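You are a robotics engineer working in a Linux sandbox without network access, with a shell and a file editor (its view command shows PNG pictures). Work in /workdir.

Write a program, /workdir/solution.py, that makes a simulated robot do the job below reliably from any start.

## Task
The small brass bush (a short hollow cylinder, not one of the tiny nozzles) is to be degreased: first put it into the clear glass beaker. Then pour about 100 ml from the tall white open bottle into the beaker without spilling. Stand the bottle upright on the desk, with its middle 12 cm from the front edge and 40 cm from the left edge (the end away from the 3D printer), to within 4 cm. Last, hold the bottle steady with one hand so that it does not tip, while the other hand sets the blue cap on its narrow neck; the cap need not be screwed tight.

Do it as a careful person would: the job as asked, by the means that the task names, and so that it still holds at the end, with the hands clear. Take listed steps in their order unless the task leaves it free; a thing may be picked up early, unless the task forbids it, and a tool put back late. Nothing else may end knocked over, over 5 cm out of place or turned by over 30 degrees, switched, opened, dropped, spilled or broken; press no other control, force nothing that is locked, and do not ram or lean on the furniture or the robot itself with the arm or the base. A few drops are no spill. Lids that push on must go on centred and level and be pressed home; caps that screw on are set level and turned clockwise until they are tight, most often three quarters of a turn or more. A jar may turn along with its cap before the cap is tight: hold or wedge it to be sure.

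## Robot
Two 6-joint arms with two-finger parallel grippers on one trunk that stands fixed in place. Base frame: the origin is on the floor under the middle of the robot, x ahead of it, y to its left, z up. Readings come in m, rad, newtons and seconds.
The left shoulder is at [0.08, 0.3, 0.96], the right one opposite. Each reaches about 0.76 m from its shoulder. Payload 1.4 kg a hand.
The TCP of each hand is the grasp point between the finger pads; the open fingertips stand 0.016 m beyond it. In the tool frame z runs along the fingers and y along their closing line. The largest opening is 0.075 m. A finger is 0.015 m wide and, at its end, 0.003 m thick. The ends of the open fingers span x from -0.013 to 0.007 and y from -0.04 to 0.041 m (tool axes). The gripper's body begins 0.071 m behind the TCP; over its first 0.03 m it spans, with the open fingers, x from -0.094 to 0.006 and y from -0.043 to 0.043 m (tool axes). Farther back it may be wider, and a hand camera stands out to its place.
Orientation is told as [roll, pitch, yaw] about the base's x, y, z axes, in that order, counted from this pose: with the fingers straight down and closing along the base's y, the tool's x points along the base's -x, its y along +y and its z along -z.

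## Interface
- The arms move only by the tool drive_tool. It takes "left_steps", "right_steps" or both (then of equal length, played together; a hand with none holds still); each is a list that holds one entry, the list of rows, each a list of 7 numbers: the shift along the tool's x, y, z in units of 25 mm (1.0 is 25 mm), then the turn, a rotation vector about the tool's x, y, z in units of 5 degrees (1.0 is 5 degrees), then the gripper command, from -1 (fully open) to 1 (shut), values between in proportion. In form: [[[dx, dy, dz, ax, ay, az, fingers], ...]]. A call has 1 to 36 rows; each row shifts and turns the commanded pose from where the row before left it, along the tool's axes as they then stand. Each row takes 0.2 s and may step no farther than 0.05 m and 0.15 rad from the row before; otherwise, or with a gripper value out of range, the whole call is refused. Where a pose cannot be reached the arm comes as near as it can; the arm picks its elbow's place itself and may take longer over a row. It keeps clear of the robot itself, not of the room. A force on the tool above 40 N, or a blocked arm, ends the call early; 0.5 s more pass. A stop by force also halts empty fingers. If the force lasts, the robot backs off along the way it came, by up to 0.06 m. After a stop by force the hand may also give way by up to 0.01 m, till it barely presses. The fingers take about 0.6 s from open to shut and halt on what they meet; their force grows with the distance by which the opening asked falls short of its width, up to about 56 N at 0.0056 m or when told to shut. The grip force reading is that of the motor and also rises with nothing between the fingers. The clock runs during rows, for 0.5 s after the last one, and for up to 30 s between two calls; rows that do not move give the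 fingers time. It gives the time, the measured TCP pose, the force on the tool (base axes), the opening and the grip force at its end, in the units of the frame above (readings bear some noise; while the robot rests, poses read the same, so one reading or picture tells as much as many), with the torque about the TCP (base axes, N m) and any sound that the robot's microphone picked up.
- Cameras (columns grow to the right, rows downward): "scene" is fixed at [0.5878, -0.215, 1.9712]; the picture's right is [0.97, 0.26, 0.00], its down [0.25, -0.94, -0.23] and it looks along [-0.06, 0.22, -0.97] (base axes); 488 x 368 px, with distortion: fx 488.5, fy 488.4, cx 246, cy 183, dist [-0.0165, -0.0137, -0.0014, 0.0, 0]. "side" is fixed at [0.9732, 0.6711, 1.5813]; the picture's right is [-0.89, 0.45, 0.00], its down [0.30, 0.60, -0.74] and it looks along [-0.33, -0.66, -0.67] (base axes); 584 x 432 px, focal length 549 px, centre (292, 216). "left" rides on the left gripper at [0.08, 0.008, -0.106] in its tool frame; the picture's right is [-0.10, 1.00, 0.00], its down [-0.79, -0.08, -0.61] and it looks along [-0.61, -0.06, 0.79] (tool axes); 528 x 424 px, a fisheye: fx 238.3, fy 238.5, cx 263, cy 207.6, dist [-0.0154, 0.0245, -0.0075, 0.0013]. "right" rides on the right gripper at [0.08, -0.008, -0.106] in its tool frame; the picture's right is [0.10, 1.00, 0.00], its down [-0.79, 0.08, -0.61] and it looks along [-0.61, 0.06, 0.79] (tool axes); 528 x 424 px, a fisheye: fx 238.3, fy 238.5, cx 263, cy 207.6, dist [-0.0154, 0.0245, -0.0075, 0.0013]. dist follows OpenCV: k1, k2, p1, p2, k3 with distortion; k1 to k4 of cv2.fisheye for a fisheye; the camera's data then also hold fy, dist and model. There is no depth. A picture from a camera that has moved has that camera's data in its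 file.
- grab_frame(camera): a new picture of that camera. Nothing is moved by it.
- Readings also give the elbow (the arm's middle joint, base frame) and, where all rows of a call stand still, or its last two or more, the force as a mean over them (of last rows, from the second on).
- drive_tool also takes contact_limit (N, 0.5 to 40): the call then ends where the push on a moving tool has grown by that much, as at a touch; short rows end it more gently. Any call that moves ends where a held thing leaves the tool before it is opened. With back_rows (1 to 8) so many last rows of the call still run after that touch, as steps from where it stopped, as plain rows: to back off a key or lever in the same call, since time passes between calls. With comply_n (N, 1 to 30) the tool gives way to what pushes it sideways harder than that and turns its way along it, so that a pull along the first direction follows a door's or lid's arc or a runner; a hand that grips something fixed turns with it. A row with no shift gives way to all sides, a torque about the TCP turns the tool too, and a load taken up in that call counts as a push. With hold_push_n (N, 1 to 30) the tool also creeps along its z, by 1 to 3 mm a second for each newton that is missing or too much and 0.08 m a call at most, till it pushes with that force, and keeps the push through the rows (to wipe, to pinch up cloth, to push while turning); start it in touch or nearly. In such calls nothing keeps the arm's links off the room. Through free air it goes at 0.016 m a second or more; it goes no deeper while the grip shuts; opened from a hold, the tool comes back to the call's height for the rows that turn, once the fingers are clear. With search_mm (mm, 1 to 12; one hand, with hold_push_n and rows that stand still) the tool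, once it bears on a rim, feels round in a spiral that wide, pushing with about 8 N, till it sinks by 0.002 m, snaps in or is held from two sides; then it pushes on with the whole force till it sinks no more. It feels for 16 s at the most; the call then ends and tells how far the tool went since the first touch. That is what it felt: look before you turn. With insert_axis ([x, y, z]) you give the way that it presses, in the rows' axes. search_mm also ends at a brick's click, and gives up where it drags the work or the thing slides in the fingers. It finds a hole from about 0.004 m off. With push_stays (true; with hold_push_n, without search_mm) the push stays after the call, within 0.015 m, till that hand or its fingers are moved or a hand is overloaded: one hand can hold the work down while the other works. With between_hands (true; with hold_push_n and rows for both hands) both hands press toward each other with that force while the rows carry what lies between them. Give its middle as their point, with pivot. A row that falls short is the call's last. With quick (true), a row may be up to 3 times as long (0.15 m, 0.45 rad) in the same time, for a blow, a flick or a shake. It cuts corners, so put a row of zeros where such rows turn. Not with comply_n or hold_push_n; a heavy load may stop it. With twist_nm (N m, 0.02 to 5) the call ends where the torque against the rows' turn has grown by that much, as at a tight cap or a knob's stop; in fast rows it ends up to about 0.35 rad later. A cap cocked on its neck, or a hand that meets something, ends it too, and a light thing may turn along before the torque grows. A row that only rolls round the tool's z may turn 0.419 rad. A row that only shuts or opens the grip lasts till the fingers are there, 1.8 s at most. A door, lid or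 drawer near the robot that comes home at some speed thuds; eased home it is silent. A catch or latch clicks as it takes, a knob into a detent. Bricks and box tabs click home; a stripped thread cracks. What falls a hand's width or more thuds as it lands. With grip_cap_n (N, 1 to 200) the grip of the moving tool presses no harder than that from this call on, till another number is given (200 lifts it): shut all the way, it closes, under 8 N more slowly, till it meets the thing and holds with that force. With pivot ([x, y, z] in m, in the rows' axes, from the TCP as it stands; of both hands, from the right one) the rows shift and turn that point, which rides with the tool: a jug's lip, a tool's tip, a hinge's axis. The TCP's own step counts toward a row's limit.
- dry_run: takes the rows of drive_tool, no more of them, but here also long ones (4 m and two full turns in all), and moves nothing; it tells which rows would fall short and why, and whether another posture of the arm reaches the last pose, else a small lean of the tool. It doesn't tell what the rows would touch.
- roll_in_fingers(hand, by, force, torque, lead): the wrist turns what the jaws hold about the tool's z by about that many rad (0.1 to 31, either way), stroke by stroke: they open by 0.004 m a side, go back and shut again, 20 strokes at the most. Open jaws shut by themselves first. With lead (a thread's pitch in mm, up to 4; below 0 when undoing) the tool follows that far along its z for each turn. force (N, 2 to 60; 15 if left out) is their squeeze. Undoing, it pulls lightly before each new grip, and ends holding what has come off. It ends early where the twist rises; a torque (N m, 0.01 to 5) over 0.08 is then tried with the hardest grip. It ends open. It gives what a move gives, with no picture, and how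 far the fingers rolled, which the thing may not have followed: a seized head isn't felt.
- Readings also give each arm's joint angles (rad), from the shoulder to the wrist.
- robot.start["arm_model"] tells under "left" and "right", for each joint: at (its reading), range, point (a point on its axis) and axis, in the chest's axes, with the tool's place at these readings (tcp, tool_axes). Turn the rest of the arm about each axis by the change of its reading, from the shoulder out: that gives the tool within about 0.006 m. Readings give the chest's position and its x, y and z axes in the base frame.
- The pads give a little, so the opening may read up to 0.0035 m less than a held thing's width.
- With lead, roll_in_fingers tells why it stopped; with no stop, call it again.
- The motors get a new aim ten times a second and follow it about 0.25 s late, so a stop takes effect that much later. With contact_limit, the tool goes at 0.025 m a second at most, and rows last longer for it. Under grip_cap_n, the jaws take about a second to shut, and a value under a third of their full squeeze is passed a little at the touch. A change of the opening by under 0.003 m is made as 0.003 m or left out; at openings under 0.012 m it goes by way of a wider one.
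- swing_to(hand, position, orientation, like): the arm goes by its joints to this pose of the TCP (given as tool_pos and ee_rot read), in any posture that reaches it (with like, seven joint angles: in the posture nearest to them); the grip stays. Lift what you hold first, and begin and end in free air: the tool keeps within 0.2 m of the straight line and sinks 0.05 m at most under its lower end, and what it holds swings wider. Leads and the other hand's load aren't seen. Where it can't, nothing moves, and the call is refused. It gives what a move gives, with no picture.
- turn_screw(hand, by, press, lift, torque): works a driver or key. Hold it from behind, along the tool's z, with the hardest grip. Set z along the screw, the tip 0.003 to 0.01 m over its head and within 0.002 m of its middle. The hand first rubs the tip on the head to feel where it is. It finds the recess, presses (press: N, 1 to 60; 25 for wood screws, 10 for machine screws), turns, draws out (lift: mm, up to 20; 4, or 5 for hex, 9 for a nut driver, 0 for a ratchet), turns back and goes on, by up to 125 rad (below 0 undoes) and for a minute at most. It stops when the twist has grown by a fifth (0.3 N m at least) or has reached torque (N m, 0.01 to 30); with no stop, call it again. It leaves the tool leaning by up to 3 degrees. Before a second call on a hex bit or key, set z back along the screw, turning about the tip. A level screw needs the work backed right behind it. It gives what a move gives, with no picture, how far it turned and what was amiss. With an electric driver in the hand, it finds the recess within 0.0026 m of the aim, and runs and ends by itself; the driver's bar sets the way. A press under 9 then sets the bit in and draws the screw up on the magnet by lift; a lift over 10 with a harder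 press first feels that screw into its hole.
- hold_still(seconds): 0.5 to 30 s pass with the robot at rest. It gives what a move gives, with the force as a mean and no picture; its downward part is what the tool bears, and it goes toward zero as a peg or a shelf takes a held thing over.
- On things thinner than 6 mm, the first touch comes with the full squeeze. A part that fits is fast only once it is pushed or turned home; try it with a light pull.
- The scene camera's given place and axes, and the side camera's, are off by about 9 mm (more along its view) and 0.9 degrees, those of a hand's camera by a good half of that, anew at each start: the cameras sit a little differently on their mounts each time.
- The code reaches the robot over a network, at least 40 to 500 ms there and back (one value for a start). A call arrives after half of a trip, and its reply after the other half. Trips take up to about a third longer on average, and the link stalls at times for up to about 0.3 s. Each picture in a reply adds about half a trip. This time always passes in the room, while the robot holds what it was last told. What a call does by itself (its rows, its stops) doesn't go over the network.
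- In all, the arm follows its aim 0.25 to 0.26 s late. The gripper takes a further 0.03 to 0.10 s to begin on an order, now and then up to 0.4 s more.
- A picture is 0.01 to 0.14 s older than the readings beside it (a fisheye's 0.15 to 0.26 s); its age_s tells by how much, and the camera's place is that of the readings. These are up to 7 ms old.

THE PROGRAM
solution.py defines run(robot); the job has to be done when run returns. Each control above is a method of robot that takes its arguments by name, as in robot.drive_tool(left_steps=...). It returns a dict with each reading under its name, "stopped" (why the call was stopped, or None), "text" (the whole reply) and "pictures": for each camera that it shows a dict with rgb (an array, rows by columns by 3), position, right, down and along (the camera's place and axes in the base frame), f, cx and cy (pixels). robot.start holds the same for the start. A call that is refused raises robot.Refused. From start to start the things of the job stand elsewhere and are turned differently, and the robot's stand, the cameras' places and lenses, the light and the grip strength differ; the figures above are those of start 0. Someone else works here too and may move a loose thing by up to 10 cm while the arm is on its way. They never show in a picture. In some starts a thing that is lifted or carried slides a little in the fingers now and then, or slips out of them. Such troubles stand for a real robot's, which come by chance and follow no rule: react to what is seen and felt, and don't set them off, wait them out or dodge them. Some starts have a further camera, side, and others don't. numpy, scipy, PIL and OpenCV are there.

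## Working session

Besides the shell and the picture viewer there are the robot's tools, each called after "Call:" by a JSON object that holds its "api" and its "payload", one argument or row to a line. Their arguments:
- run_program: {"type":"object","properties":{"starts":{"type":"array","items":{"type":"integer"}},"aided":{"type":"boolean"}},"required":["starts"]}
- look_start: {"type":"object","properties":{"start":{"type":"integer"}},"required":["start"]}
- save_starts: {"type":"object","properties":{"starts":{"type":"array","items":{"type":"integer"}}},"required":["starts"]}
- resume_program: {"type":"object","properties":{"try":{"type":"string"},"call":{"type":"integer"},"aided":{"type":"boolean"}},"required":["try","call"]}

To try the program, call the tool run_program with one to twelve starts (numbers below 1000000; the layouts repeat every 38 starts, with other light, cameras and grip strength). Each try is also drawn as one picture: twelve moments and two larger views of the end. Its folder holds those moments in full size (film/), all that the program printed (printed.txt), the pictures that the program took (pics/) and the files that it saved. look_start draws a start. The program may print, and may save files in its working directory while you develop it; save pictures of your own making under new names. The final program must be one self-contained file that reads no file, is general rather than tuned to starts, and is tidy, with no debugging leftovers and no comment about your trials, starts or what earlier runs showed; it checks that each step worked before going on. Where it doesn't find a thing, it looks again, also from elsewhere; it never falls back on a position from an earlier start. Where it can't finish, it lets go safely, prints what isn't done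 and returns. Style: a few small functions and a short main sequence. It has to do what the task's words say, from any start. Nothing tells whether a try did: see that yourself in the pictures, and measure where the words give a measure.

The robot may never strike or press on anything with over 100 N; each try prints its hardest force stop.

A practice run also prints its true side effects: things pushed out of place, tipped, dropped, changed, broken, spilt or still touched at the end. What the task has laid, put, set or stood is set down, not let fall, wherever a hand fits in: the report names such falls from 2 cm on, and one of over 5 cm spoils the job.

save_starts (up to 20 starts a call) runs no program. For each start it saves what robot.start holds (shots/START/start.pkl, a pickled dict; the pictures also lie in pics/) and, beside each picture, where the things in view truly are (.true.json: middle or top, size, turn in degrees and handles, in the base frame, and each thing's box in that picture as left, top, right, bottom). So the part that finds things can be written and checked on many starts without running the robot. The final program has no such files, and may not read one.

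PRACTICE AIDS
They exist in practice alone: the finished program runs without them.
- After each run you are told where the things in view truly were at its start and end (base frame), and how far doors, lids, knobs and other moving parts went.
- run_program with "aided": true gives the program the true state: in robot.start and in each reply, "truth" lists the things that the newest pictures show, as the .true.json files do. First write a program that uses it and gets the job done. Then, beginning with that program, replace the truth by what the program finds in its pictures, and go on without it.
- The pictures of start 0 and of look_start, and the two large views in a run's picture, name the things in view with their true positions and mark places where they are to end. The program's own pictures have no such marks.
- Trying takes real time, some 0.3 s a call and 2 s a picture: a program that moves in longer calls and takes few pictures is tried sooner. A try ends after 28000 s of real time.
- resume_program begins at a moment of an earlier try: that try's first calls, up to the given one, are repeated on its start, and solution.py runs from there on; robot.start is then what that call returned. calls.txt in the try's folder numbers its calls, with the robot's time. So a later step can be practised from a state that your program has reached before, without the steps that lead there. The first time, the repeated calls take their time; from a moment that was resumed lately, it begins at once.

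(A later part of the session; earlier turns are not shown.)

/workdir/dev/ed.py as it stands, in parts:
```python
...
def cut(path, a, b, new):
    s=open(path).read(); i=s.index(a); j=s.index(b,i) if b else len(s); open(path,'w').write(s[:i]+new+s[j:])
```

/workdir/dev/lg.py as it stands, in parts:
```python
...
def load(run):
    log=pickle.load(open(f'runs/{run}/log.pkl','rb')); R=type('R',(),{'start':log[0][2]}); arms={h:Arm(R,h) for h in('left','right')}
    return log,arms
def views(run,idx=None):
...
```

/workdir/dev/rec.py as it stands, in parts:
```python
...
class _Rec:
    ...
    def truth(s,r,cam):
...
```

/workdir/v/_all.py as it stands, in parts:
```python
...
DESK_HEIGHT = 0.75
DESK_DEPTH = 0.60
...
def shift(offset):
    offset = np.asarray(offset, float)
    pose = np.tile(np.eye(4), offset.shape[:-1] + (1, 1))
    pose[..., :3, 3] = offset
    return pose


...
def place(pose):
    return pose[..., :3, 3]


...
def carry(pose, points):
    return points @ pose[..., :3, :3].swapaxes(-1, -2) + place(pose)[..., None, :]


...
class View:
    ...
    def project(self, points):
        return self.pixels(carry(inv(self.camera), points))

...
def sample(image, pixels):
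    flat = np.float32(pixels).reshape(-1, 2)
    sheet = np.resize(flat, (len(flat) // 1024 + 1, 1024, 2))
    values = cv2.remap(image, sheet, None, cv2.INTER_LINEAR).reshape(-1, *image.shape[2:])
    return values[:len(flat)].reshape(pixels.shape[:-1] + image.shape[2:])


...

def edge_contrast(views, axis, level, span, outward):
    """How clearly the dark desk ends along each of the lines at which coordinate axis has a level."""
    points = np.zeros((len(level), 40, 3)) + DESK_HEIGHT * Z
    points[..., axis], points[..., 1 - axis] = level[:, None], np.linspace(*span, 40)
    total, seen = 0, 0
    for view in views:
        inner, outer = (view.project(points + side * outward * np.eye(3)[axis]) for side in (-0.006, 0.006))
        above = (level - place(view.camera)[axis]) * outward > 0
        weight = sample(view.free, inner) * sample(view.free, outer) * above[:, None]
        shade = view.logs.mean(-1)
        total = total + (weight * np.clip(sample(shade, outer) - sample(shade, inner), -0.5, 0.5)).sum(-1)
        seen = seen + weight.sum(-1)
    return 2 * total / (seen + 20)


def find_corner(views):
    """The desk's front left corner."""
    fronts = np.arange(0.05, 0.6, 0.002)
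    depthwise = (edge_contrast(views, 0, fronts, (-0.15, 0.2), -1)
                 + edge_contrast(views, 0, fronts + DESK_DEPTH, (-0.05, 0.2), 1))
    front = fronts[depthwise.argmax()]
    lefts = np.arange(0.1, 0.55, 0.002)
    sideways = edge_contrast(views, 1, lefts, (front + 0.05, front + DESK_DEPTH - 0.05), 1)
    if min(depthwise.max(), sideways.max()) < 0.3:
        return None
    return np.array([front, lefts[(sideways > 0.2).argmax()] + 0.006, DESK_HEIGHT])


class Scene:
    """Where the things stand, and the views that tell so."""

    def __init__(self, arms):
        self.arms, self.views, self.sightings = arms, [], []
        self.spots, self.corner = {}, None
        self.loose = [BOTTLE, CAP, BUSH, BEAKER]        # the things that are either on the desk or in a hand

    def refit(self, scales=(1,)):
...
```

```bash
cd /workdir && python3 dev/lg.py 017_start68 calls 66 106 | cut -c1-170; python3 dev/lg.py 017_start68 pics 13,14,15,23 1.4; cat dev/rec.py; ls runs/017_start68 runs/017_start68/film
```

```text
66 l t123.2 n10 d [-37.2 -60.4 -63.2] p [637.1  75.7 895.4] q [-21  62  38  42   0   1] f [ 8 -3  0] w14.9 
67 l t124.2 n1 d [  7.9  -6.6   6.9] p [633.6  69.4 888.0] q [-22  61  40  40   0   1] f [-5  3 -1] w14.9 
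68 l t125.1 n1 d [  0.0  -0.0   0.0] p [633.6  69.5 888.1] q [-22  61  40  40   0   1] f [ 2 -1  0] w14.9 
70 l t127.0 n1 d [  1.3  -0.4   2.7] p [633.6  68.2 888.0] q [-22  62  38  41   1   1] f [-6  3 -1] w14.9 
71 l t128.0 n1 d [  1.5   0.8   2.3] p [633.7  68.5 887.3] q [-22  62  38  42   1   1] f [-3  2  1] w14.9 
72 l t128.9 n1 d [  1.1   0.5   1.8] p [634.4  68.5 884.6] q [-21  63  37  42   1   2] f [ 5 -2  1] w14.9 
73 l t129.9 n1 d [  0.0   0.0   0.0] p [634.3  68.4 884.3] q [-22  63  37  42   1   2] f [-3  1  0] w14.9 
75 l t132.2 n5 d [ -5.5   0.3   7.5] p [642.5  65.8 873.7] q [-22  62  42  35   1   1] f [ 6 -2  0] w14.9 
76 l t134.1 n5 d [-10.9   0.7   1.9] p [648.2  63.1 870.4] q [-22  61  47  29   1   2] f [-5  2 -3] w14.9 
77 l t135.9 n5 d [-13.3   1.2   3.5] p [659.1  59.3 879.2] q [-22  60  50  23   1   1] f [ 6 -3 -1] w14.9 
78 l t137.7 n5 d [ -2.9   0.5   9.1] p [668.3  56.3 881.3] q [-21  60  52  17   1   1] f [ 4 -3  0] w14.9 
79 l t139.4 n5 d [  1.4  -0.2  10.9] p [676.2  52.9 879.6] q [-21  59  55  11   1   1] f [ 2 -2  0] w14.9 
80 l t140.6 n2 d [  2.2  -0.1  11.1] p [684.5  48.8 883.5] q [-22  60  56   6   1   1] f [0 0 2] w14.9 
81 l t141.8 n2 d [  7.9   0.6  13.6] p [690.3  46.0 867.5] q [-22  62  57   1   1   1] f [-5  4  2] w14.9 
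82 l t143.0 n2 d [ -4.8   1.3   8.6] p [699.5  44.1 868.8] q [-21  63  58  -5   1   1] f [0 0 2] w14.9 
83 l t144.2 n2 d [ -1.1  -0.5   9.8] p [704.2  40.8 857.2] q [-22  65  58  -8   1   1] f [-13   5   3] w14.9 
84 l t145.4 n2 d [-10.4   1.0   9.3] p [717.7  36.6 865.9] q [-22  67  57 -15   1   1] f [-1  0  0] w14.9 
85 l t146.7 n2 d [  2.1  -0.4   8.1] p [722.3  34.7 858.7] q [-21  69  56 -18   1   1] f [-8  2  1] w14.9 
86 l t147.9 n2 d [ -3.5  -0.2  10.4] p [732.7  31.8 858.9] q [-21  72  54 -22   1   1] f [-15   5   3] w14.9 
87 l t149.1 n2 d [ -0.3  -1.4   8.9] p [741.3  25.7 859.6] q [-22  75  50 -25   1   1] f [-4  2  1] w14.9 
88 l t150.3 n2 d [  3.2   0.9   7.8] p [747.7  24.1 854.7] q [-22  79  47 -28   1   1] f [-10   4   3] w14.9 
89 l t152.1 n2 d [  0.0  -0.0   0.0] p [747.5  24.2 854.6] q [-22  78  47 -28   1   1] f [ 0  1 -1] w21.8 
90 l t153.3 n2 d [ -1.4  -0.1 -10.3] p [740.0  26.9 850.4] q [-22  76  51 -28   1   1] f [10 -5 -4] w21.8 
91 l t155.1 n5 d [ -7.1   0.4 -13.7] p [728.6  31.9 853.0] q [-22  71  54 -20   0   1] f [14 -5 -4] w21.8 
92 l t156.3 n2 d [ -7.0  -0.1 -11.1] p [722.8  34.5 868.3] q [-21  68  56 -18   1   1] f [ 7 -3 -2] w21.8 
93 l t157.5 n2 d [  6.6  -0.7 -10.9] p [711.1  38.8 865.5] q [-22  65  58 -12   1   1] f [ 8 -4 -3] w21.8 
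94 l t158.7 n2 d [  1.2  -0.2  -9.7] p [701.6  42.8 864.8] q [-21  63  59  -7   1   1] f [ 5 -2 -2] w21.8 
95 l t159.9 n2 d [ -1.7  -0.2 -10.5] p [692.6  46.1 865.5] q [-22  62  59  -2   1   1] f [ 7 -3 -3] w21.8 
96 l t161.1 n2 d [ -2.8   0.0 -11.6] p [683.8  50.2 872.4] q [-22  60  58   4   1   1] f [ 0  0 -3] w21.8 
97 l t162.2 n2 d [  1.3  -0.5  -9.5] p [676.3  51.9 875.3] q [-22  60  56   9   1   1] f [ 6 -2 -3] w21.8 
98 l t164.0 n5 d [  3.3   0.6 -11.0] p [667.7  56.7 880.5] q [-22  59  54  15   1   2] f [-2  1 -2] w21.8 
99 l t166.0 n5 d [  5.8  -0.7  -9.1] p [657.0  59.5 881.4] q [-22  58  53  21   1   1] f [-7  4 -3] w21.8 
100 l t167.9 n5 d [  4.2   0.8  -8.9] p [649.7  64.6 888.7] q [-21  58  49  28   1   1] f [-8  3 -3] w21.8 
101 l t169.7 n5 d [  8.6  -1.3  -6.1] p [641.8  66.7 896.7] q [-22  58  45  34   0   1] f [7 0 2] w21.8 
102 l t171.5 n5 d [ 13.7  -0.4  -2.5] p [631.2  71.1 893.2] q [-22  60  41  41   0   1] f [-9  4 -1] w21.8 
103 l t172.5 n1 d [  0.0  -0.0  -0.0] p [631.3  71.1 893.3] q [-22  60  41  40   0   1] f [-9  3  0] w21.8 
105 l t176.5 n14 d [-26.0   0.1 -36.6] p [628.9  72.5 927.7] q [-22  65  23  55   1   1] f [-6  2 -2] w21.8 
106 l t181.1 n19 d [323.3 176.2 -253.6] p [272.7 326.1 1036.2] q [  7 -11 101  80   2   8] f [ 3 -1  2] w21.8 


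# ======== DEV recorder
import pickle as _pk, traceback as _tb
np.set_printoptions(formatter={'float':lambda x:'%.4g'%x}, linewidth=200)
_dbg=open('dbg.txt','w')
def DBG(*a,**k): print(*a,**k,file=_dbg,flush=True)
class _Rec:
    def __init__(s, robot):
        s._r = robot; s.seen = {}; s.start = robot.start; s.Refused = robot.Refused; s.log = [('start', {}, robot.start)]
    def truth(s,r,cam):
        T={t['name']:t for t in r['truth']}; N={BUSH:'brass bush',BEAKER:'lab beaker',BOTTLE:'alcohol bottle',CAP:'alcohol bottle cap'}
        for th,n in N.items():
            if n not in T: continue
            c=np.array(T[n]['centre']); held=[a for a in SCENE.arms if a.load is th]
            if not held and th in s.seen and norm(c-s.seen[th])>.008: DBG('  TRUE MOVE',th.name,(1e3*(c-s.seen[th])).round(),c,T[n].get('tilt'))
            s.seen[th]=c
            if held: s.seen.pop(th)
            if held and held[0].name==cam and th is not BUSH: DBG('    true',th.name,'est-true',(1e3*(place(held[0].pose@held[0].hold@shift(Z*th.height/2))-c)).round(1),'tilt',T[n].get('tilt'),*(['cap-neck',(1e3*(c-T[N[BOTTLE]]['centre'])-[0,0,85.5]).round(1),T[N[BOTTLE]].get('tilt')] if th is CAP and N[BOTTLE] in T and c[2]>.89 else []))
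    def __getattr__(s, n):
        def call(**kw):
            r = getattr(s._r, n)(**kw); s.log.append((n, kw, r))
            if n=='grab_frame' and 'SCENE' in globals():
                r['state']=dict(errors=[a.errors.copy() for a in SCENE.arms],spots={t.name:p.copy() for t,p in SCENE.spots.items()},hold=[a.hold for a in SCENE.arms])
                if 'truth' in r: s.truth(r,kw['camera'])
                DBG('  pic %d (call %d) %s'%(sum(l[0]==n for l in s.log)-1,len(s.log)-1,kw['camera']))
            if r.get('stopped'): print('  [call %d %s stopped: %s]' % (len(s.log) - 1, n, r['stopped'])); DBG('  [call %d stopped: %s]' % (len(s.log) - 1, r['stopped']))
            return r
        return call
_init=Scene.__init__
def _i(s,arms):
    global SCENE; SCENE=s; _init(s,arms)
Scene.__init__=_i
_run = run
def run(robot):
    global REC
    REC = _Rec(robot)
    try: _run(REC)
    finally: _pk.dump(REC.log, open('log.pkl', 'wb'))
runs/017_start68:
calls.txt
dbg.txt
film
film.png
log.pkl
pics
printed.txt
solution.py

runs/017_start68/film:
00_0s.png
01_24s.png
02_50s.png
03_84s.png
04_108s.png
05_138s.png
06_162s.png
07_203s.png
08_259s.png
09_321s.png
10_399s.png
11_479s.png
```

View /workdir/v/a.png

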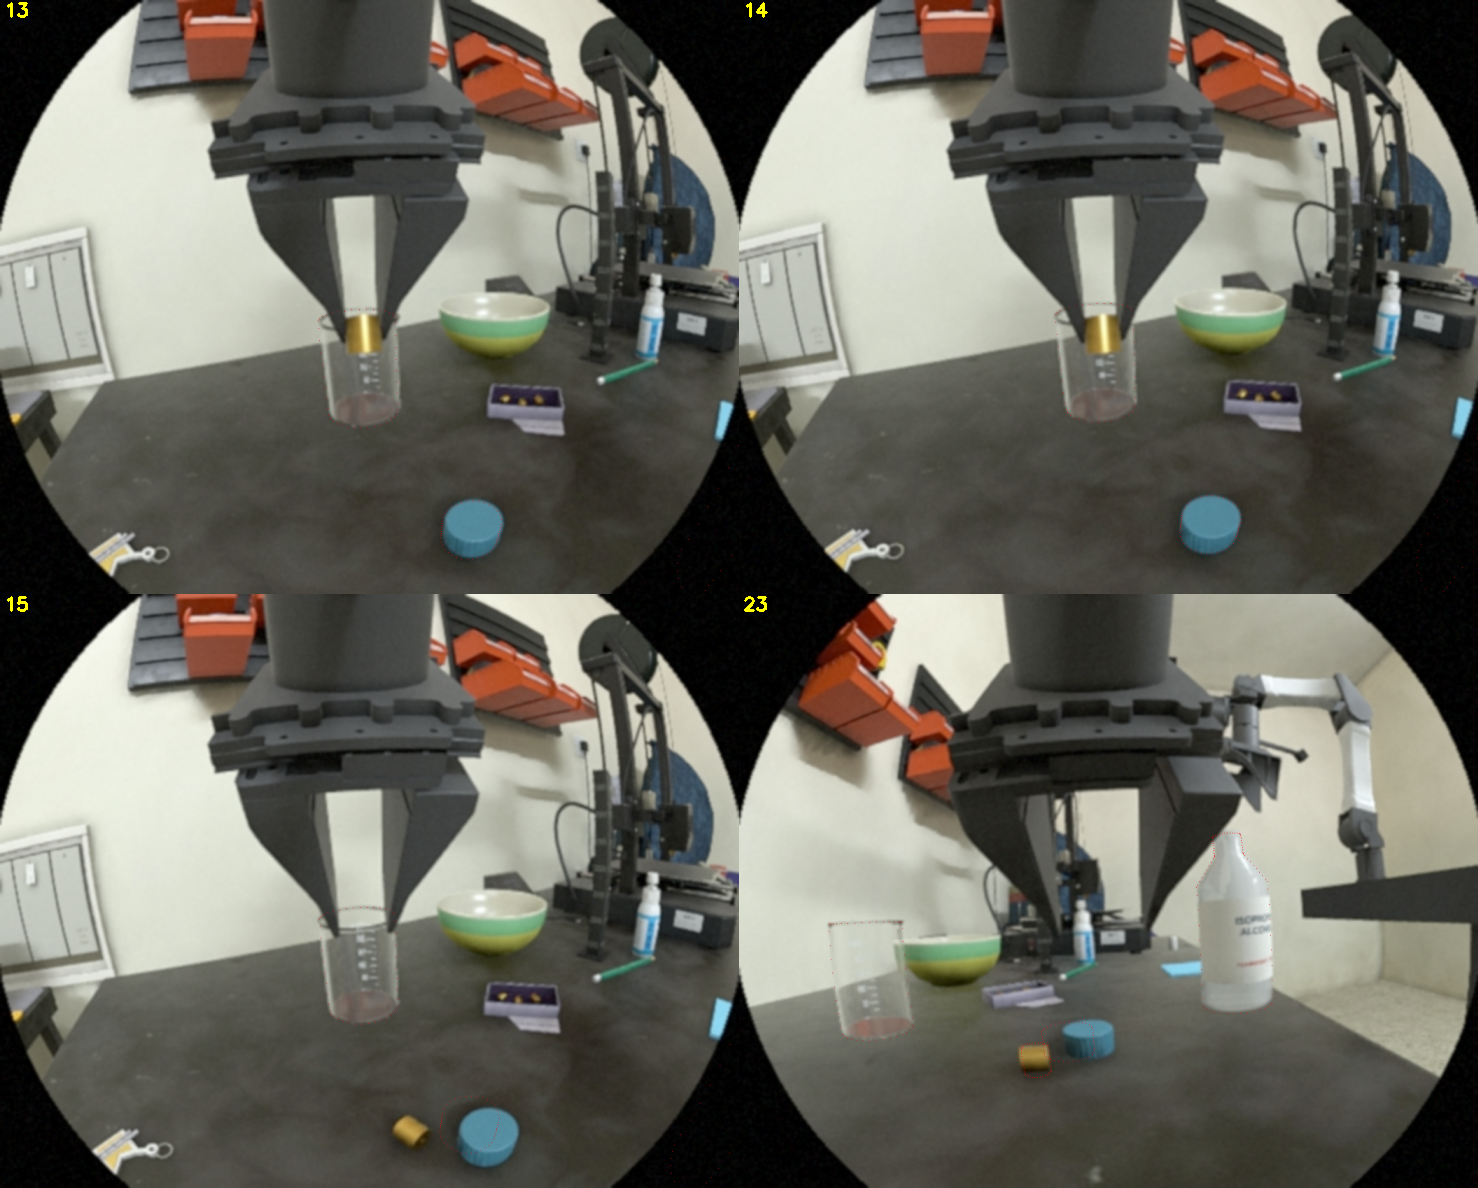

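```bash
cd /workdir && cat > dev/t22.py <<'E'
from lg import *
np.set_printoptions(formatter={'float':lambda x:'%6.1f'%x},linewidth=220)
run=sys.argv[1]
log,arms=load(run)
for v in views(run,[int(x) for x in sys.argv[2].split(',')]):
    r=[l[2] for l in log if l[0]=='grab_frame'][v.i]
    T={t['name']:np.array(t['centre']) for t in r['truth']}
    print(v.i,'est beaker',1e3*v.state['spots']['beaker'],'true',1e3*T.get('lab beaker',0*Z),'bush true',1e3*T.get('brass bush',0*Z),'in tool',1e3*carry(inv(v.arm.pose),T.get('brass bush',0*Z)[None])[0], 'hold', v.state['hold'][0] is not None and 1e3*place(v.state['hold'][0]@shift(.008*Z)))
E
python3 dev/t22.py 017_start68 13,14,15; python3 dev/t22.py 017_start51 13,14,15;python3 dev/t22.py 017_start63 13,14,15; python3 dev/lg.py 017_start54 pics 0,1,2,5,6,7 1.0
```

```text
Traceback (most recent call last):
  File "/workdir/dev/t22.py", line 7, in <module>
    T={t['name']:np.array(t['centre']) for t in r['truth']}
                          ~^^^^^^^^^^
KeyError: 'centre'
Traceback (most recent call last):
  File "/workdir/dev/t22.py", line 7, in <module>
    T={t['name']:np.array(t['centre']) for t in r['truth']}
                          ~^^^^^^^^^^
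KeyError: 'centre'
Traceback (most recent call last):
  File "/workdir/dev/t22.py", line 7, in <module>
    T={t['name']:np.array(t['centre']) for t in r['truth']}
                          ~^^^^^^^^^^
KeyError: 'centre'
```

View /workdir/v/a.png

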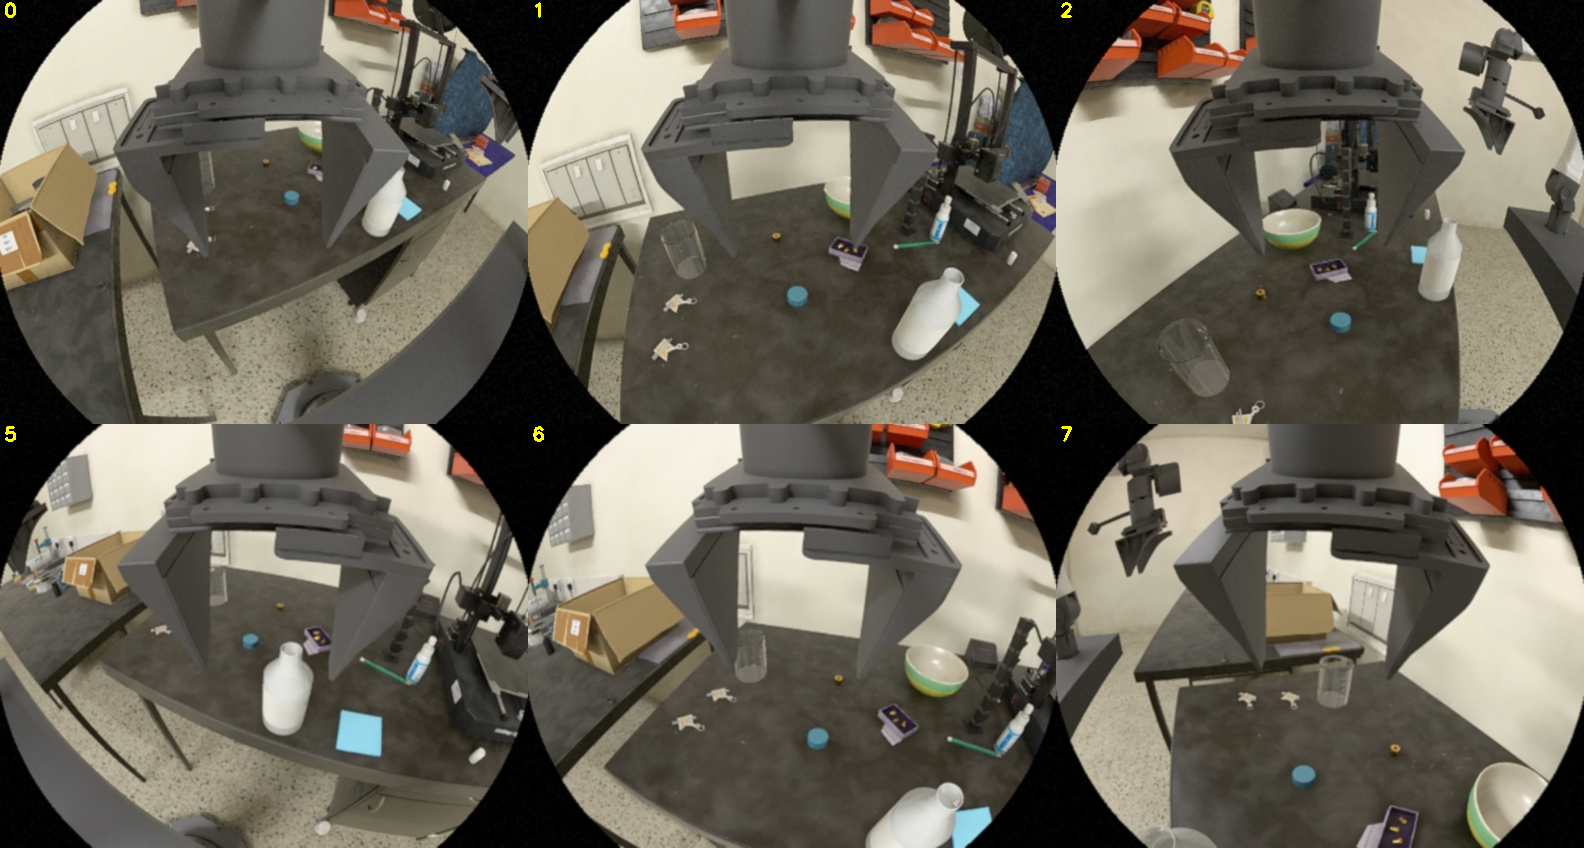

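```bash
cd /workdir && sed -i "s/for t in r\['truth'\]}/for t in r['truth'] if 'centre' in t}/" dev/t22.py && python3 dev/t22.py 017_start68 13,14,15; python3 dev/t22.py 017_start51 13,14,15;python3 dev/t22.py 017_start63 13,14,15
cat > dev/t23.py <<'E'
from lg import *
np.set_printoptions(formatter={'float':lambda x:'%2.0f'%x},linewidth=250)
import re
for run in sorted(glob.glob('runs/01[4-9]_start*')):
    run=run[5:]
    try: V=views(run,range(11))
    except Exception as e: print(run,'x'); continue
    if len(V)<11: continue
    E=V[10].state['errors']; V=V[:10]
    for v in V: v.arm.errors=E[v.arm.name=='right']
    s=int(run.split('start')[1]); t=truth(s%38); top=[x for n,x in t.items() if 'desk' in n and 'top' in x][0]['top']; f,l=top[0]-.3,top[1]+.38
    c=find_corner(V)
    L=l+np.arange(-0.2,0.15,0.002)
    sw=edge_contrast(V,1,L,(f+.05,f+.55),1)
    print(run.ljust(12),c is not None and 1e3*(c[:2]-[f,l]),'inside max %.2f'%sw[L<l-.02].max(),'edge',100*sw[94:108],'outside max %.2f'%sw[L>l+.02].max())
E
python3 dev/t23.py
```

```text
13 est beaker [ 773.5   14.1  750.0] true [ 771.0   14.0  797.0] bush true [ 634.0   71.0  875.0] in tool [   8.6    1.5    9.9] hold [  10.1   -2.3   10.0]
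14 est beaker [ 775.0   13.5  750.0] true [ 771.0   14.0  797.0] bush true [ 634.0   69.0  872.0] in tool [   8.2   -0.5    9.0] hold [  10.1   -2.3   10.0]
15 est beaker [ 775.0   13.5  750.0] true [ 771.0   13.0  797.0] bush true [ 606.0   61.0  758.0] in tool [ 102.9  -19.0   90.0] hold [  10.1   -2.3   10.0]
13 est beaker [ 387.4  170.9  750.0] true [ 389.0  170.0  797.0] bush true [ 739.0   52.0  758.0] in tool [  51.7  -16.7   72.7] hold False
14 est beaker [ 387.4  170.9  750.0] true [ 389.0  170.0  797.0] bush true [ 739.0   52.0  758.0] in tool [  23.0   -7.3   36.7] hold False
15 est beaker [ 387.4  170.9  750.0] true [ 389.0  170.0  797.0] bush true [ 380.0  174.0  875.0] in tool [   7.3    1.0   10.6] hold [  11.8   -1.8   13.1]
13 est beaker [ 679.5   69.0  750.0] true [ 678.0   72.0  797.0] bush true [ 644.0   85.0  877.0] in tool [   4.0    2.8   10.4] hold [   7.9   -0.7   10.1]
14 est beaker [ 679.8   68.9  750.0] true [ 678.0   72.0  797.0] bush true [ 645.0   84.0  872.0] in tool [   4.2    2.7   10.7] hold [   7.9   -0.7   10.1]
15 est beaker [ 679.8   68.9  750.0] true [ 678.0   72.0  797.0] bush true [ 662.0   81.0  762.0] in tool [  69.6    4.2  112.5] hold [   7.9   -0.7   10.1]
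014_start1   [-12  2] inside max 0.09 edge [-1 -3 -3  3 21 39 45 47 47 46 38 21  8  2] outside max 0.80
014_start2   [-6  2] inside max 0.07 edge [-2  0  6 16 32 49 56 61 60 55 41 25  7 -4] outside max 0.72
014_start4   [-14 -4] inside max 0.17 edge [22 32 42 48 50 49 41 29 17  6  0 -1 -2 -3] outside max 0.85
014_start8   [-12 -2] inside max 0.09 edge [ 1 10 25 41 51 59 63 61 49 33 20  4 -5 -7] outside max 0.76
016_start1   [-14  4] inside max 0.08 edge [-1 -2 -2  1 14 34 44 46 47 47 44 28 11  3] outside max 0.79
016_start11  False inside max 0.27 edge [-8 -7 -7 -8 -7 -7 -8 -7 -7 -8 -9 -9 -5 -4] outside max 0.27
016_start14  [-6 -4] inside max 0.08 edge [15 30 45 59 62 61 59 49 29  9 -3 -7 -7 -6] outside max 0.79
016_start26  [-12 -2] inside max 0.07 edge [ 6 16 32 46 50 51 49 41 28 13  0 -3 -5 -7] outside max 0.87
016_start3   [-4 -4] inside max 0.06 edge [17 35 49 53 53 51 43 26  6 -6 -9 -9 -7 -4] outside max 0.84
016_start6   [-12 -6] inside max 0.12 edge [26 37 45 49 49 45 36 22  9  0 -4 -4 -3 -3] outside max 0.82
016_start9   [ 8 -4] inside max 0.08 edge [17 30 40 46 46 41 33 19  4 -4 -5 -1  2  2] outside max 0.86
017_start38  [-8 -4] inside max 0.12 edge [ 9 21 34 43 47 49 46 36 20  6 -3 -6 -5 -4] outside max 0.85
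017_start47  [-4 -4] inside max 0.09 edge [ 9 26 42 50 52 51 47 32 13 -2 -9 -10 -10 -9] outside max 0.85
017_start48  [-4 -2] inside max 0.09 edge [ 4 15 30 43 49 51 49 43 29 11 -3 -9 -11 -11] outside max 0.79
017_start51  [ 8  6] inside max 0.08 edge [ 6 10 12 14 17 20 21 23 24 24 23 19 14  9] outside max 0.54
017_start54  [-6 -168] inside max 0.25 edge [ 3 16 33 47 54 55 54 48 32 13 -1 -8 -10 -10] outside max 0.80
017_start63  [-6 -4] inside max 0.09 edge [16 26 35 40 43 41 34 22 10  2 -3 -5 -5 -6] outside max 0.88
017_start68  [-2  0] inside max 0.09 edge [ 1  7 19 31 41 46 48 46 39 25 10  1 -4 -6] outside max 0.83
017_start73  [-6  2] inside max 0.10 edge [ 1  5 11 19 26 30 30 28 22 14  5 -1 -4 -5] outside max 0.85
```

```bash
cd /workdir && cat > dev/t23.py <<'E'
from lg import *
np.set_printoptions(formatter={'float':lambda x:'%2.0f'%x},linewidth=250)
def ec(views, axis, level, span, outward):
    points = np.zeros((len(level), 40, 3)) + DESK_HEIGHT * Z
    points[..., axis], points[..., 1 - axis] = level[:, None], np.linspace(*span, 40)
    out=[];W=[]
    for view in views:
        inner, outer = (view.project(points + side * outward * np.eye(3)[axis]) for side in (-0.006, 0.006))
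        above = (level - place(view.camera)[axis]) * outward > 0
        weight = sample(view.free, inner) * sample(view.free, outer) * above[:, None]
        shade = view.logs.mean(-1)
        out.append(weight * np.clip(sample(shade, outer) - sample(shade, inner), -0.5, 0.5)); W.append(weight)
    return np.array(out),np.array(W)
D={}
for run in sorted(glob.glob('runs/01[4-9]_start*')):
    run=run[5:]
    try: V=views(run,range(11))
    except Exception as e: print(run,'x'); continue
    if len(V)<11: continue
    E=V[10].state['errors']; V=V[:10]
    for v in V: v.arm.errors=E[v.arm.name=='right']
    s=int(run.split('start')[1]); t=truth(s%38); top=[x for n,x in t.items() if 'desk' in n and 'top' in x][0]['top']; f,l=top[0]-.3,top[1]+.38
    L=l+np.arange(-0.2,0.15,0.002)
    o,w=ec(V,1,L,(f+.05,f+.55),1)
    per=2*o.sum(0)/(w.sum(0)+.5)
    res=[]
    for sw in (np.median(per,-1),np.quantile(per,.3,-1),np.median(2*o.max(0),-1),np.quantile(2*o.max(0),.3,-1)):
        e=abs(L-l)<.02
        res.append('in %.2f edge %.2f @%3.0f out %.2f'%(sw[L<l-.02].max(),sw[e].max(),1e3*((L-l)[e]@(sw[e]>.7*sw[e].max())/(sw[e]>.7*sw[e].max()).sum()),sw[L>l+.02].max()))
    print(run.ljust(12),' | '.join(res))
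E
python3 dev/t23.py
```

```text
014_start1   in 0.06 edge 0.53 @  4 out 0.87 | in 0.01 edge 0.38 @  3 out 0.78 | in 0.17 edge 1.00 @  8 out 1.00 | in 0.11 edge 0.93 @  3 out 1.00
014_start2   in 0.07 edge 0.67 @  3 out 0.77 | in 0.01 edge 0.52 @  2 out 0.69 | in 0.13 edge 1.00 @  3 out 1.00 | in 0.09 edge 1.00 @  4 out 1.00
014_start4   in 0.05 edge 0.54 @ -3 out 0.91 | in 0.01 edge 0.45 @ -3 out 0.84 | in 0.13 edge 0.93 @ -4 out 1.00 | in 0.08 edge 0.78 @ -4 out 1.00
014_start8   in 0.05 edge 0.71 @  1 out 0.77 | in 0.00 edge 0.57 @  1 out 0.70 | in 0.15 edge 1.00 @  0 out 1.00 | in 0.10 edge 1.00 @  0 out 1.00
016_start1   in 0.06 edge 0.52 @  4 out 0.86 | in 0.01 edge 0.37 @  4 out 0.77 | in 0.15 edge 1.00 @  8 out 1.00 | in 0.10 edge 0.88 @  3 out 1.00
016_start11  in 0.27 edge 0.05 @ 14 out 0.26 | in 0.21 edge -0.09 @nan out 0.17 | in 1.00 edge 1.00 @ 11 out 1.00 | in 0.97 edge 1.00 @ 16 out 1.00
016_start14  in 0.05 edge 0.66 @ -2 out 0.81 | in 0.01 edge 0.60 @ -2 out 0.77 | in 0.14 edge 1.00 @ -2 out 1.00 | in 0.09 edge 1.00 @ -2 out 1.00
016_start26  in 0.08 edge 0.56 @ -2 out 0.87 | in 0.03 edge 0.49 @ -2 out 0.85 | in 0.20 edge 1.00 @ -1 out 1.00 | in 0.14 edge 1.00 @ -2 out 1.00
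016_start3   in 0.04 edge 0.60 @ -4 out 0.88 | in 0.01 edge 0.49 @ -4 out 0.83 | in 0.20 edge 1.00 @ -4 out 1.00 | in 0.11 edge 0.90 @ -4 out 1.00
016_start6   in 0.04 edge 0.53 @ -4 out 0.90 | in 0.02 edge 0.37 @ -4 out 0.80 | in 0.15 edge 0.90 @ -4 out 1.00 | in 0.10 edge 0.73 @ -4 out 1.00
016_start9   in 0.05 edge 0.48 @ -4 out 0.87 | in 0.01 edge 0.41 @ -4 out 0.84 | in 0.21 edge 0.92 @  1 out 1.00 | in 0.16 edge 0.72 @ -4 out 1.00
017_start38  in 0.04 edge 0.50 @ -2 out 0.88 | in 0.02 edge 0.42 @ -1 out 0.83 | in 0.13 edge 0.87 @ -2 out 1.00 | in 0.08 edge 0.75 @ -2 out 1.00
017_start47  in 0.05 edge 0.61 @ -3 out 0.87 | in 0.01 edge 0.51 @ -3 out 0.83 | in 0.17 edge 1.00 @ -3 out 1.00 | in 0.14 edge 0.80 @ -2 out 1.00
017_start48  in 0.05 edge 0.61 @ -1 out 0.79 | in 0.01 edge 0.52 @ -1 out 0.76 | in 0.15 edge 1.00 @ -1 out 1.00 | in 0.08 edge 0.88 @ -2 out 1.00
017_start51  in 0.07 edge 0.30 @  5 out 0.56 | in 0.04 edge 0.18 @  4 out 0.45 | in 0.22 edge 1.00 @  2 out 1.00 | in 0.17 edge 0.96 @  2 out 1.00
017_start54  in 0.23 edge 0.63 @ -2 out 0.84 | in 0.05 edge 0.48 @ -2 out 0.77 | in 0.40 edge 1.00 @ -2 out 1.00 | in 0.13 edge 0.97 @ -1 out 1.00
017_start63  in 0.04 edge 0.46 @ -3 out 0.89 | in 0.01 edge 0.36 @ -4 out 0.86 | in 0.15 edge 0.85 @ -3 out 1.00 | in 0.09 edge 0.69 @ -4 out 1.00
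017_start68  in 0.04 edge 0.55 @  0 out 0.84 | in 0.02 edge 0.35 @  0 out 0.81 | in 0.11 edge 0.96 @  1 out 1.00 | in 0.07 edge 0.75 @  1 out 1.00
017_start73  in 0.08 edge 0.28 @  2 out 0.87 | in 0.01 edge 0.09 @  0 out 0.83 | in 0.16 edge 0.96 @  1 out 1.00 | in 0.10 edge 0.77 @  1 out 1.00/workdir/dev/t23.py:29: RuntimeWarning: invalid value encountered in scalar divide
  res.append('in %.2f edge %.2f @%3.0f out %.2f'%(sw[L<l-.02].max(),sw[e].max(),1e3*((L-l)[e]@(sw[e]>.7*sw[e].max())/(sw[e]>.7*sw[e].max()).sum()),sw[L>l+.02].max()))
```

```bash
cd /workdir && cat dev/ed.py && python3 - <<'E'
import sys; sys.path.insert(0,'dev')
from ed import *
cut(S,'def edge_contrast(','class Scene:','''def edge_contrast(views, axis, level, span, outward):
    """How clearly, in the best view, the dark desk ends along each line at which coordinate axis has a level."""
    points = np.zeros((len(level), 40, 3)) + DESK_HEIGHT * Z
    points[..., axis], points[..., 1 - axis] = level[:, None], np.linspace(*span, 40)
    best = 0
    for view in views:
        inner, outer = (view.project(points + side * outward * np.eye(3)[axis]) for side in (-0.006, 0.006))
        above = (level - place(view.camera)[axis]) * outward > 0
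        weight = sample(view.free, inner) * sample(view.free, outer) * above[:, None]
        shade = view.logs.mean(-1)
        best = np.maximum(best, weight * np.clip(2 * (sample(shade, outer) - sample(shade, inner)), 0, 1))
    return best


def find_corner(views):
    """The desk's front left corner; or None."""
    fronts = np.arange(0.05, 0.6, 0.002)
    depthwise = (edge_contrast(views, 0, fronts, (-0.15, 0.2), -1).mean(-1)
                 + edge_contrast(views, 0, fronts + DESK_DEPTH, (-0.05, 0.2), 1).mean(-1))
    front = fronts[depthwise > 0.9 * depthwise.max()].mean()
    lefts = np.arange(0.1, 0.55, 0.002)
    unbroken = np.quantile(edge_contrast(views, 1, lefts, (front + 0.05, front + DESK_DEPTH - 0.05), 1), 0.3, axis=-1) > 0.4
    if depthwise.max() < 0.6 or not unbroken.any():
        return None
    return np.array([front, lefts[unbroken & (lefts < lefts[unbroken][0] + 0.02)].mean(), DESK_HEIGHT])


''')
E
cat > dev/t23.py <<'E'
from lg import *
np.set_printoptions(formatter={'float':lambda x:'%2.0f'%x},linewidth=250)
for run in sorted(glob.glob('runs/01[4-9]_start*')):
    run=run[5:]
    W=views(run)
    if len(W)<11: continue
    s=int(run.split('start')[1]); t=truth(s%38); top=[x for n,x in t.items() if 'desk' in n and 'top' in x][0]['top']; f,l=top[0]-.3,top[1]+.38
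    out=[]
    for n in (10,min(len(W)-1,22)):
        E=W[n].state['errors']; V=W[:n]
        for v in V: v.arm.errors=E[v.arm.name=='right']
        c=find_corner(V)
        fronts = f+np.arange(-.25, 0.25, 0.002)
        a,b=edge_contrast(V, 0, fronts, (-0.15, 0.2), -1).mean(-1),edge_contrast(V, 0, fronts + DESK_DEPTH, (-0.05, 0.2), 1).mean(-1)
        e=abs(fronts-f)<.035
        out.append('%s peak %.2f other %.2f front@%3.0f(%.2f) back@%3.0f(%.2f)'%(c is not None and 1e3*(c[:2]-[f,l]),(a+b)[e].max(),(a+b)[~e].max(),1e3*(fronts[a>.9*a.max()].mean()-f),a.max(),1e3*(fronts[b>.9*b.max()].mean()-f),b.max()))
    print(run.ljust(12),' | '.join(out))
E
python3 dev/t23.py
```

```text
G,V,A,P,S,T,B,C,M=['/workdir/dev/src/'+f for f in ('10_geom.py','20_see.py','25_arm.py','28_plan.py','30_scene.py','40_steps.py','50_bottle.py','60_cap.py','70_main.py')]
def sub(path, old, new):
    s=open(path).read(); assert s.count(old)==1, (path, old[:60], s.count(old)); open(path,'w').write(s.replace(old,new))
def cut(path, a, b, new):
    s=open(path).read(); i=s.index(a); j=s.index(b,i) if b else len(s); open(path,'w').write(s[:i]+new+s[j:])
014_start1   [-16  4] peak 1.88 other 0.45 front@-15(0.88) back@-16(1.00) | [-14  3] peak 1.88 other 0.93 front@-30(0.88) back@ -8(1.00)
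014_start2   [-4  4] peak 1.88 other 0.65 front@ -5(0.88) back@ -6(1.00) | [-4  2] peak 1.90 other 0.83 front@ -4(0.90) back@ -6(1.00)
014_start4   [-11 -3] peak 2.00 other 0.58 front@ -8(1.00) back@-18(1.00) | [-8 -1] peak 2.00 other 0.76 front@ -5(1.00) back@-14(1.00)
014_start8   [-12  0] peak 2.00 other 0.56 front@-11(1.00) back@-12(1.00) | [-14  3] peak 2.00 other 0.55 front@-15(1.00) back@-16(1.00)
016_start1   [-16  4] peak 1.89 other 0.46 front@-16(0.89) back@-16(1.00) | [-16  1] peak 1.90 other 1.05 front@-49(0.91) back@-13(1.00)
016_start11  [-1 -43] peak 1.95 other 1.09 front@ -4(1.00) back@-31(1.00) | [ 5 -8] peak 1.72 other 0.93 front@ 12(1.00) back@ -5(1.00)
016_start14  [-2 -3] peak 2.00 other 0.41 front@ -1(1.00) back@ -9(1.00) | [-7  0] peak 2.00 other 0.78 front@ -3(1.00) back@-15(1.00)
016_start26  [-11 -2] peak 2.00 other 0.61 front@-10(1.00) back@-15(1.00) | [-11 -2] peak 2.00 other 1.06 front@-10(1.00) back@-15(1.00)
016_start3   [ 0 -4] peak 2.00 other 0.40 front@  1(1.00) back@ -6(1.00) | [ 4 -6] peak 2.00 other 0.95 front@  5(1.00) back@ -1(1.00)
016_start6   [-8 -3] peak 2.00 other 0.59 front@ -7(1.00) back@-16(1.00) | [-7 -7] peak 2.00 other 0.94 front@ -5(1.00) back@-15(1.00)
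016_start9   [11 -4] peak 1.88 other 0.42 front@ 12(0.88) back@  6(1.00) | [17 -2] peak 2.00 other 0.46 front@ 17(1.00) back@  8(1.00)
017_start38  [-2 -2] peak 2.00 other 0.58 front@ -3(1.00) back@ -8(1.00) | [-1 -1] peak 2.00 other 0.73 front@ -1(1.00) back@ -7(1.00)
017_start47  [-3 -3] peak 2.00 other 0.41 front@ -3(1.00) back@ -4(1.00) | [-1 -7] peak 2.00 other 0.73 front@ -1(1.00) back@-11(1.00)
017_start48  [ 0 -2] peak 2.00 other 0.38 front@  1(1.00) back@ -6(1.00) | [ 0  1] peak 2.00 other 0.50 front@  0(1.00) back@ -4(1.00)
017_start51  [ 3 -1] peak 1.57 other 0.95 front@  7(0.73) back@ -4(1.00) | [-2 -1] peak 2.00 other 0.88 front@ -1(1.00) back@ -2(1.00)
017_start54  [-4 -2] peak 1.97 other 0.48 front@ -1(0.99) back@ -8(1.00) | [-4  1] peak 1.97 other 0.50 front@ -2(0.99) back@ -8(1.00)
017_start63  [-3 -3] peak 2.00 other 0.38 front@ -1(1.00) back@ -9(1.00) | [ 0 -5] peak 2.00 other 0.53 front@  0(1.00) back@ -6(1.00)
017_start68  [-1  0] peak 2.00 other 0.60 front@ -2(1.00) back@ -2(1.00) | [-1 -1] peak 2.00 other 0.76 front@ -1(1.00) back@ -2(1.00)
017_start73  [-3  1] peak 2.00 other 0.75 front@ -3(1.00) back@ -6(1.00) | [-3  3] peak 2.00 other 0.79 front@ -3(1.00) back@ -4(1.00)
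```

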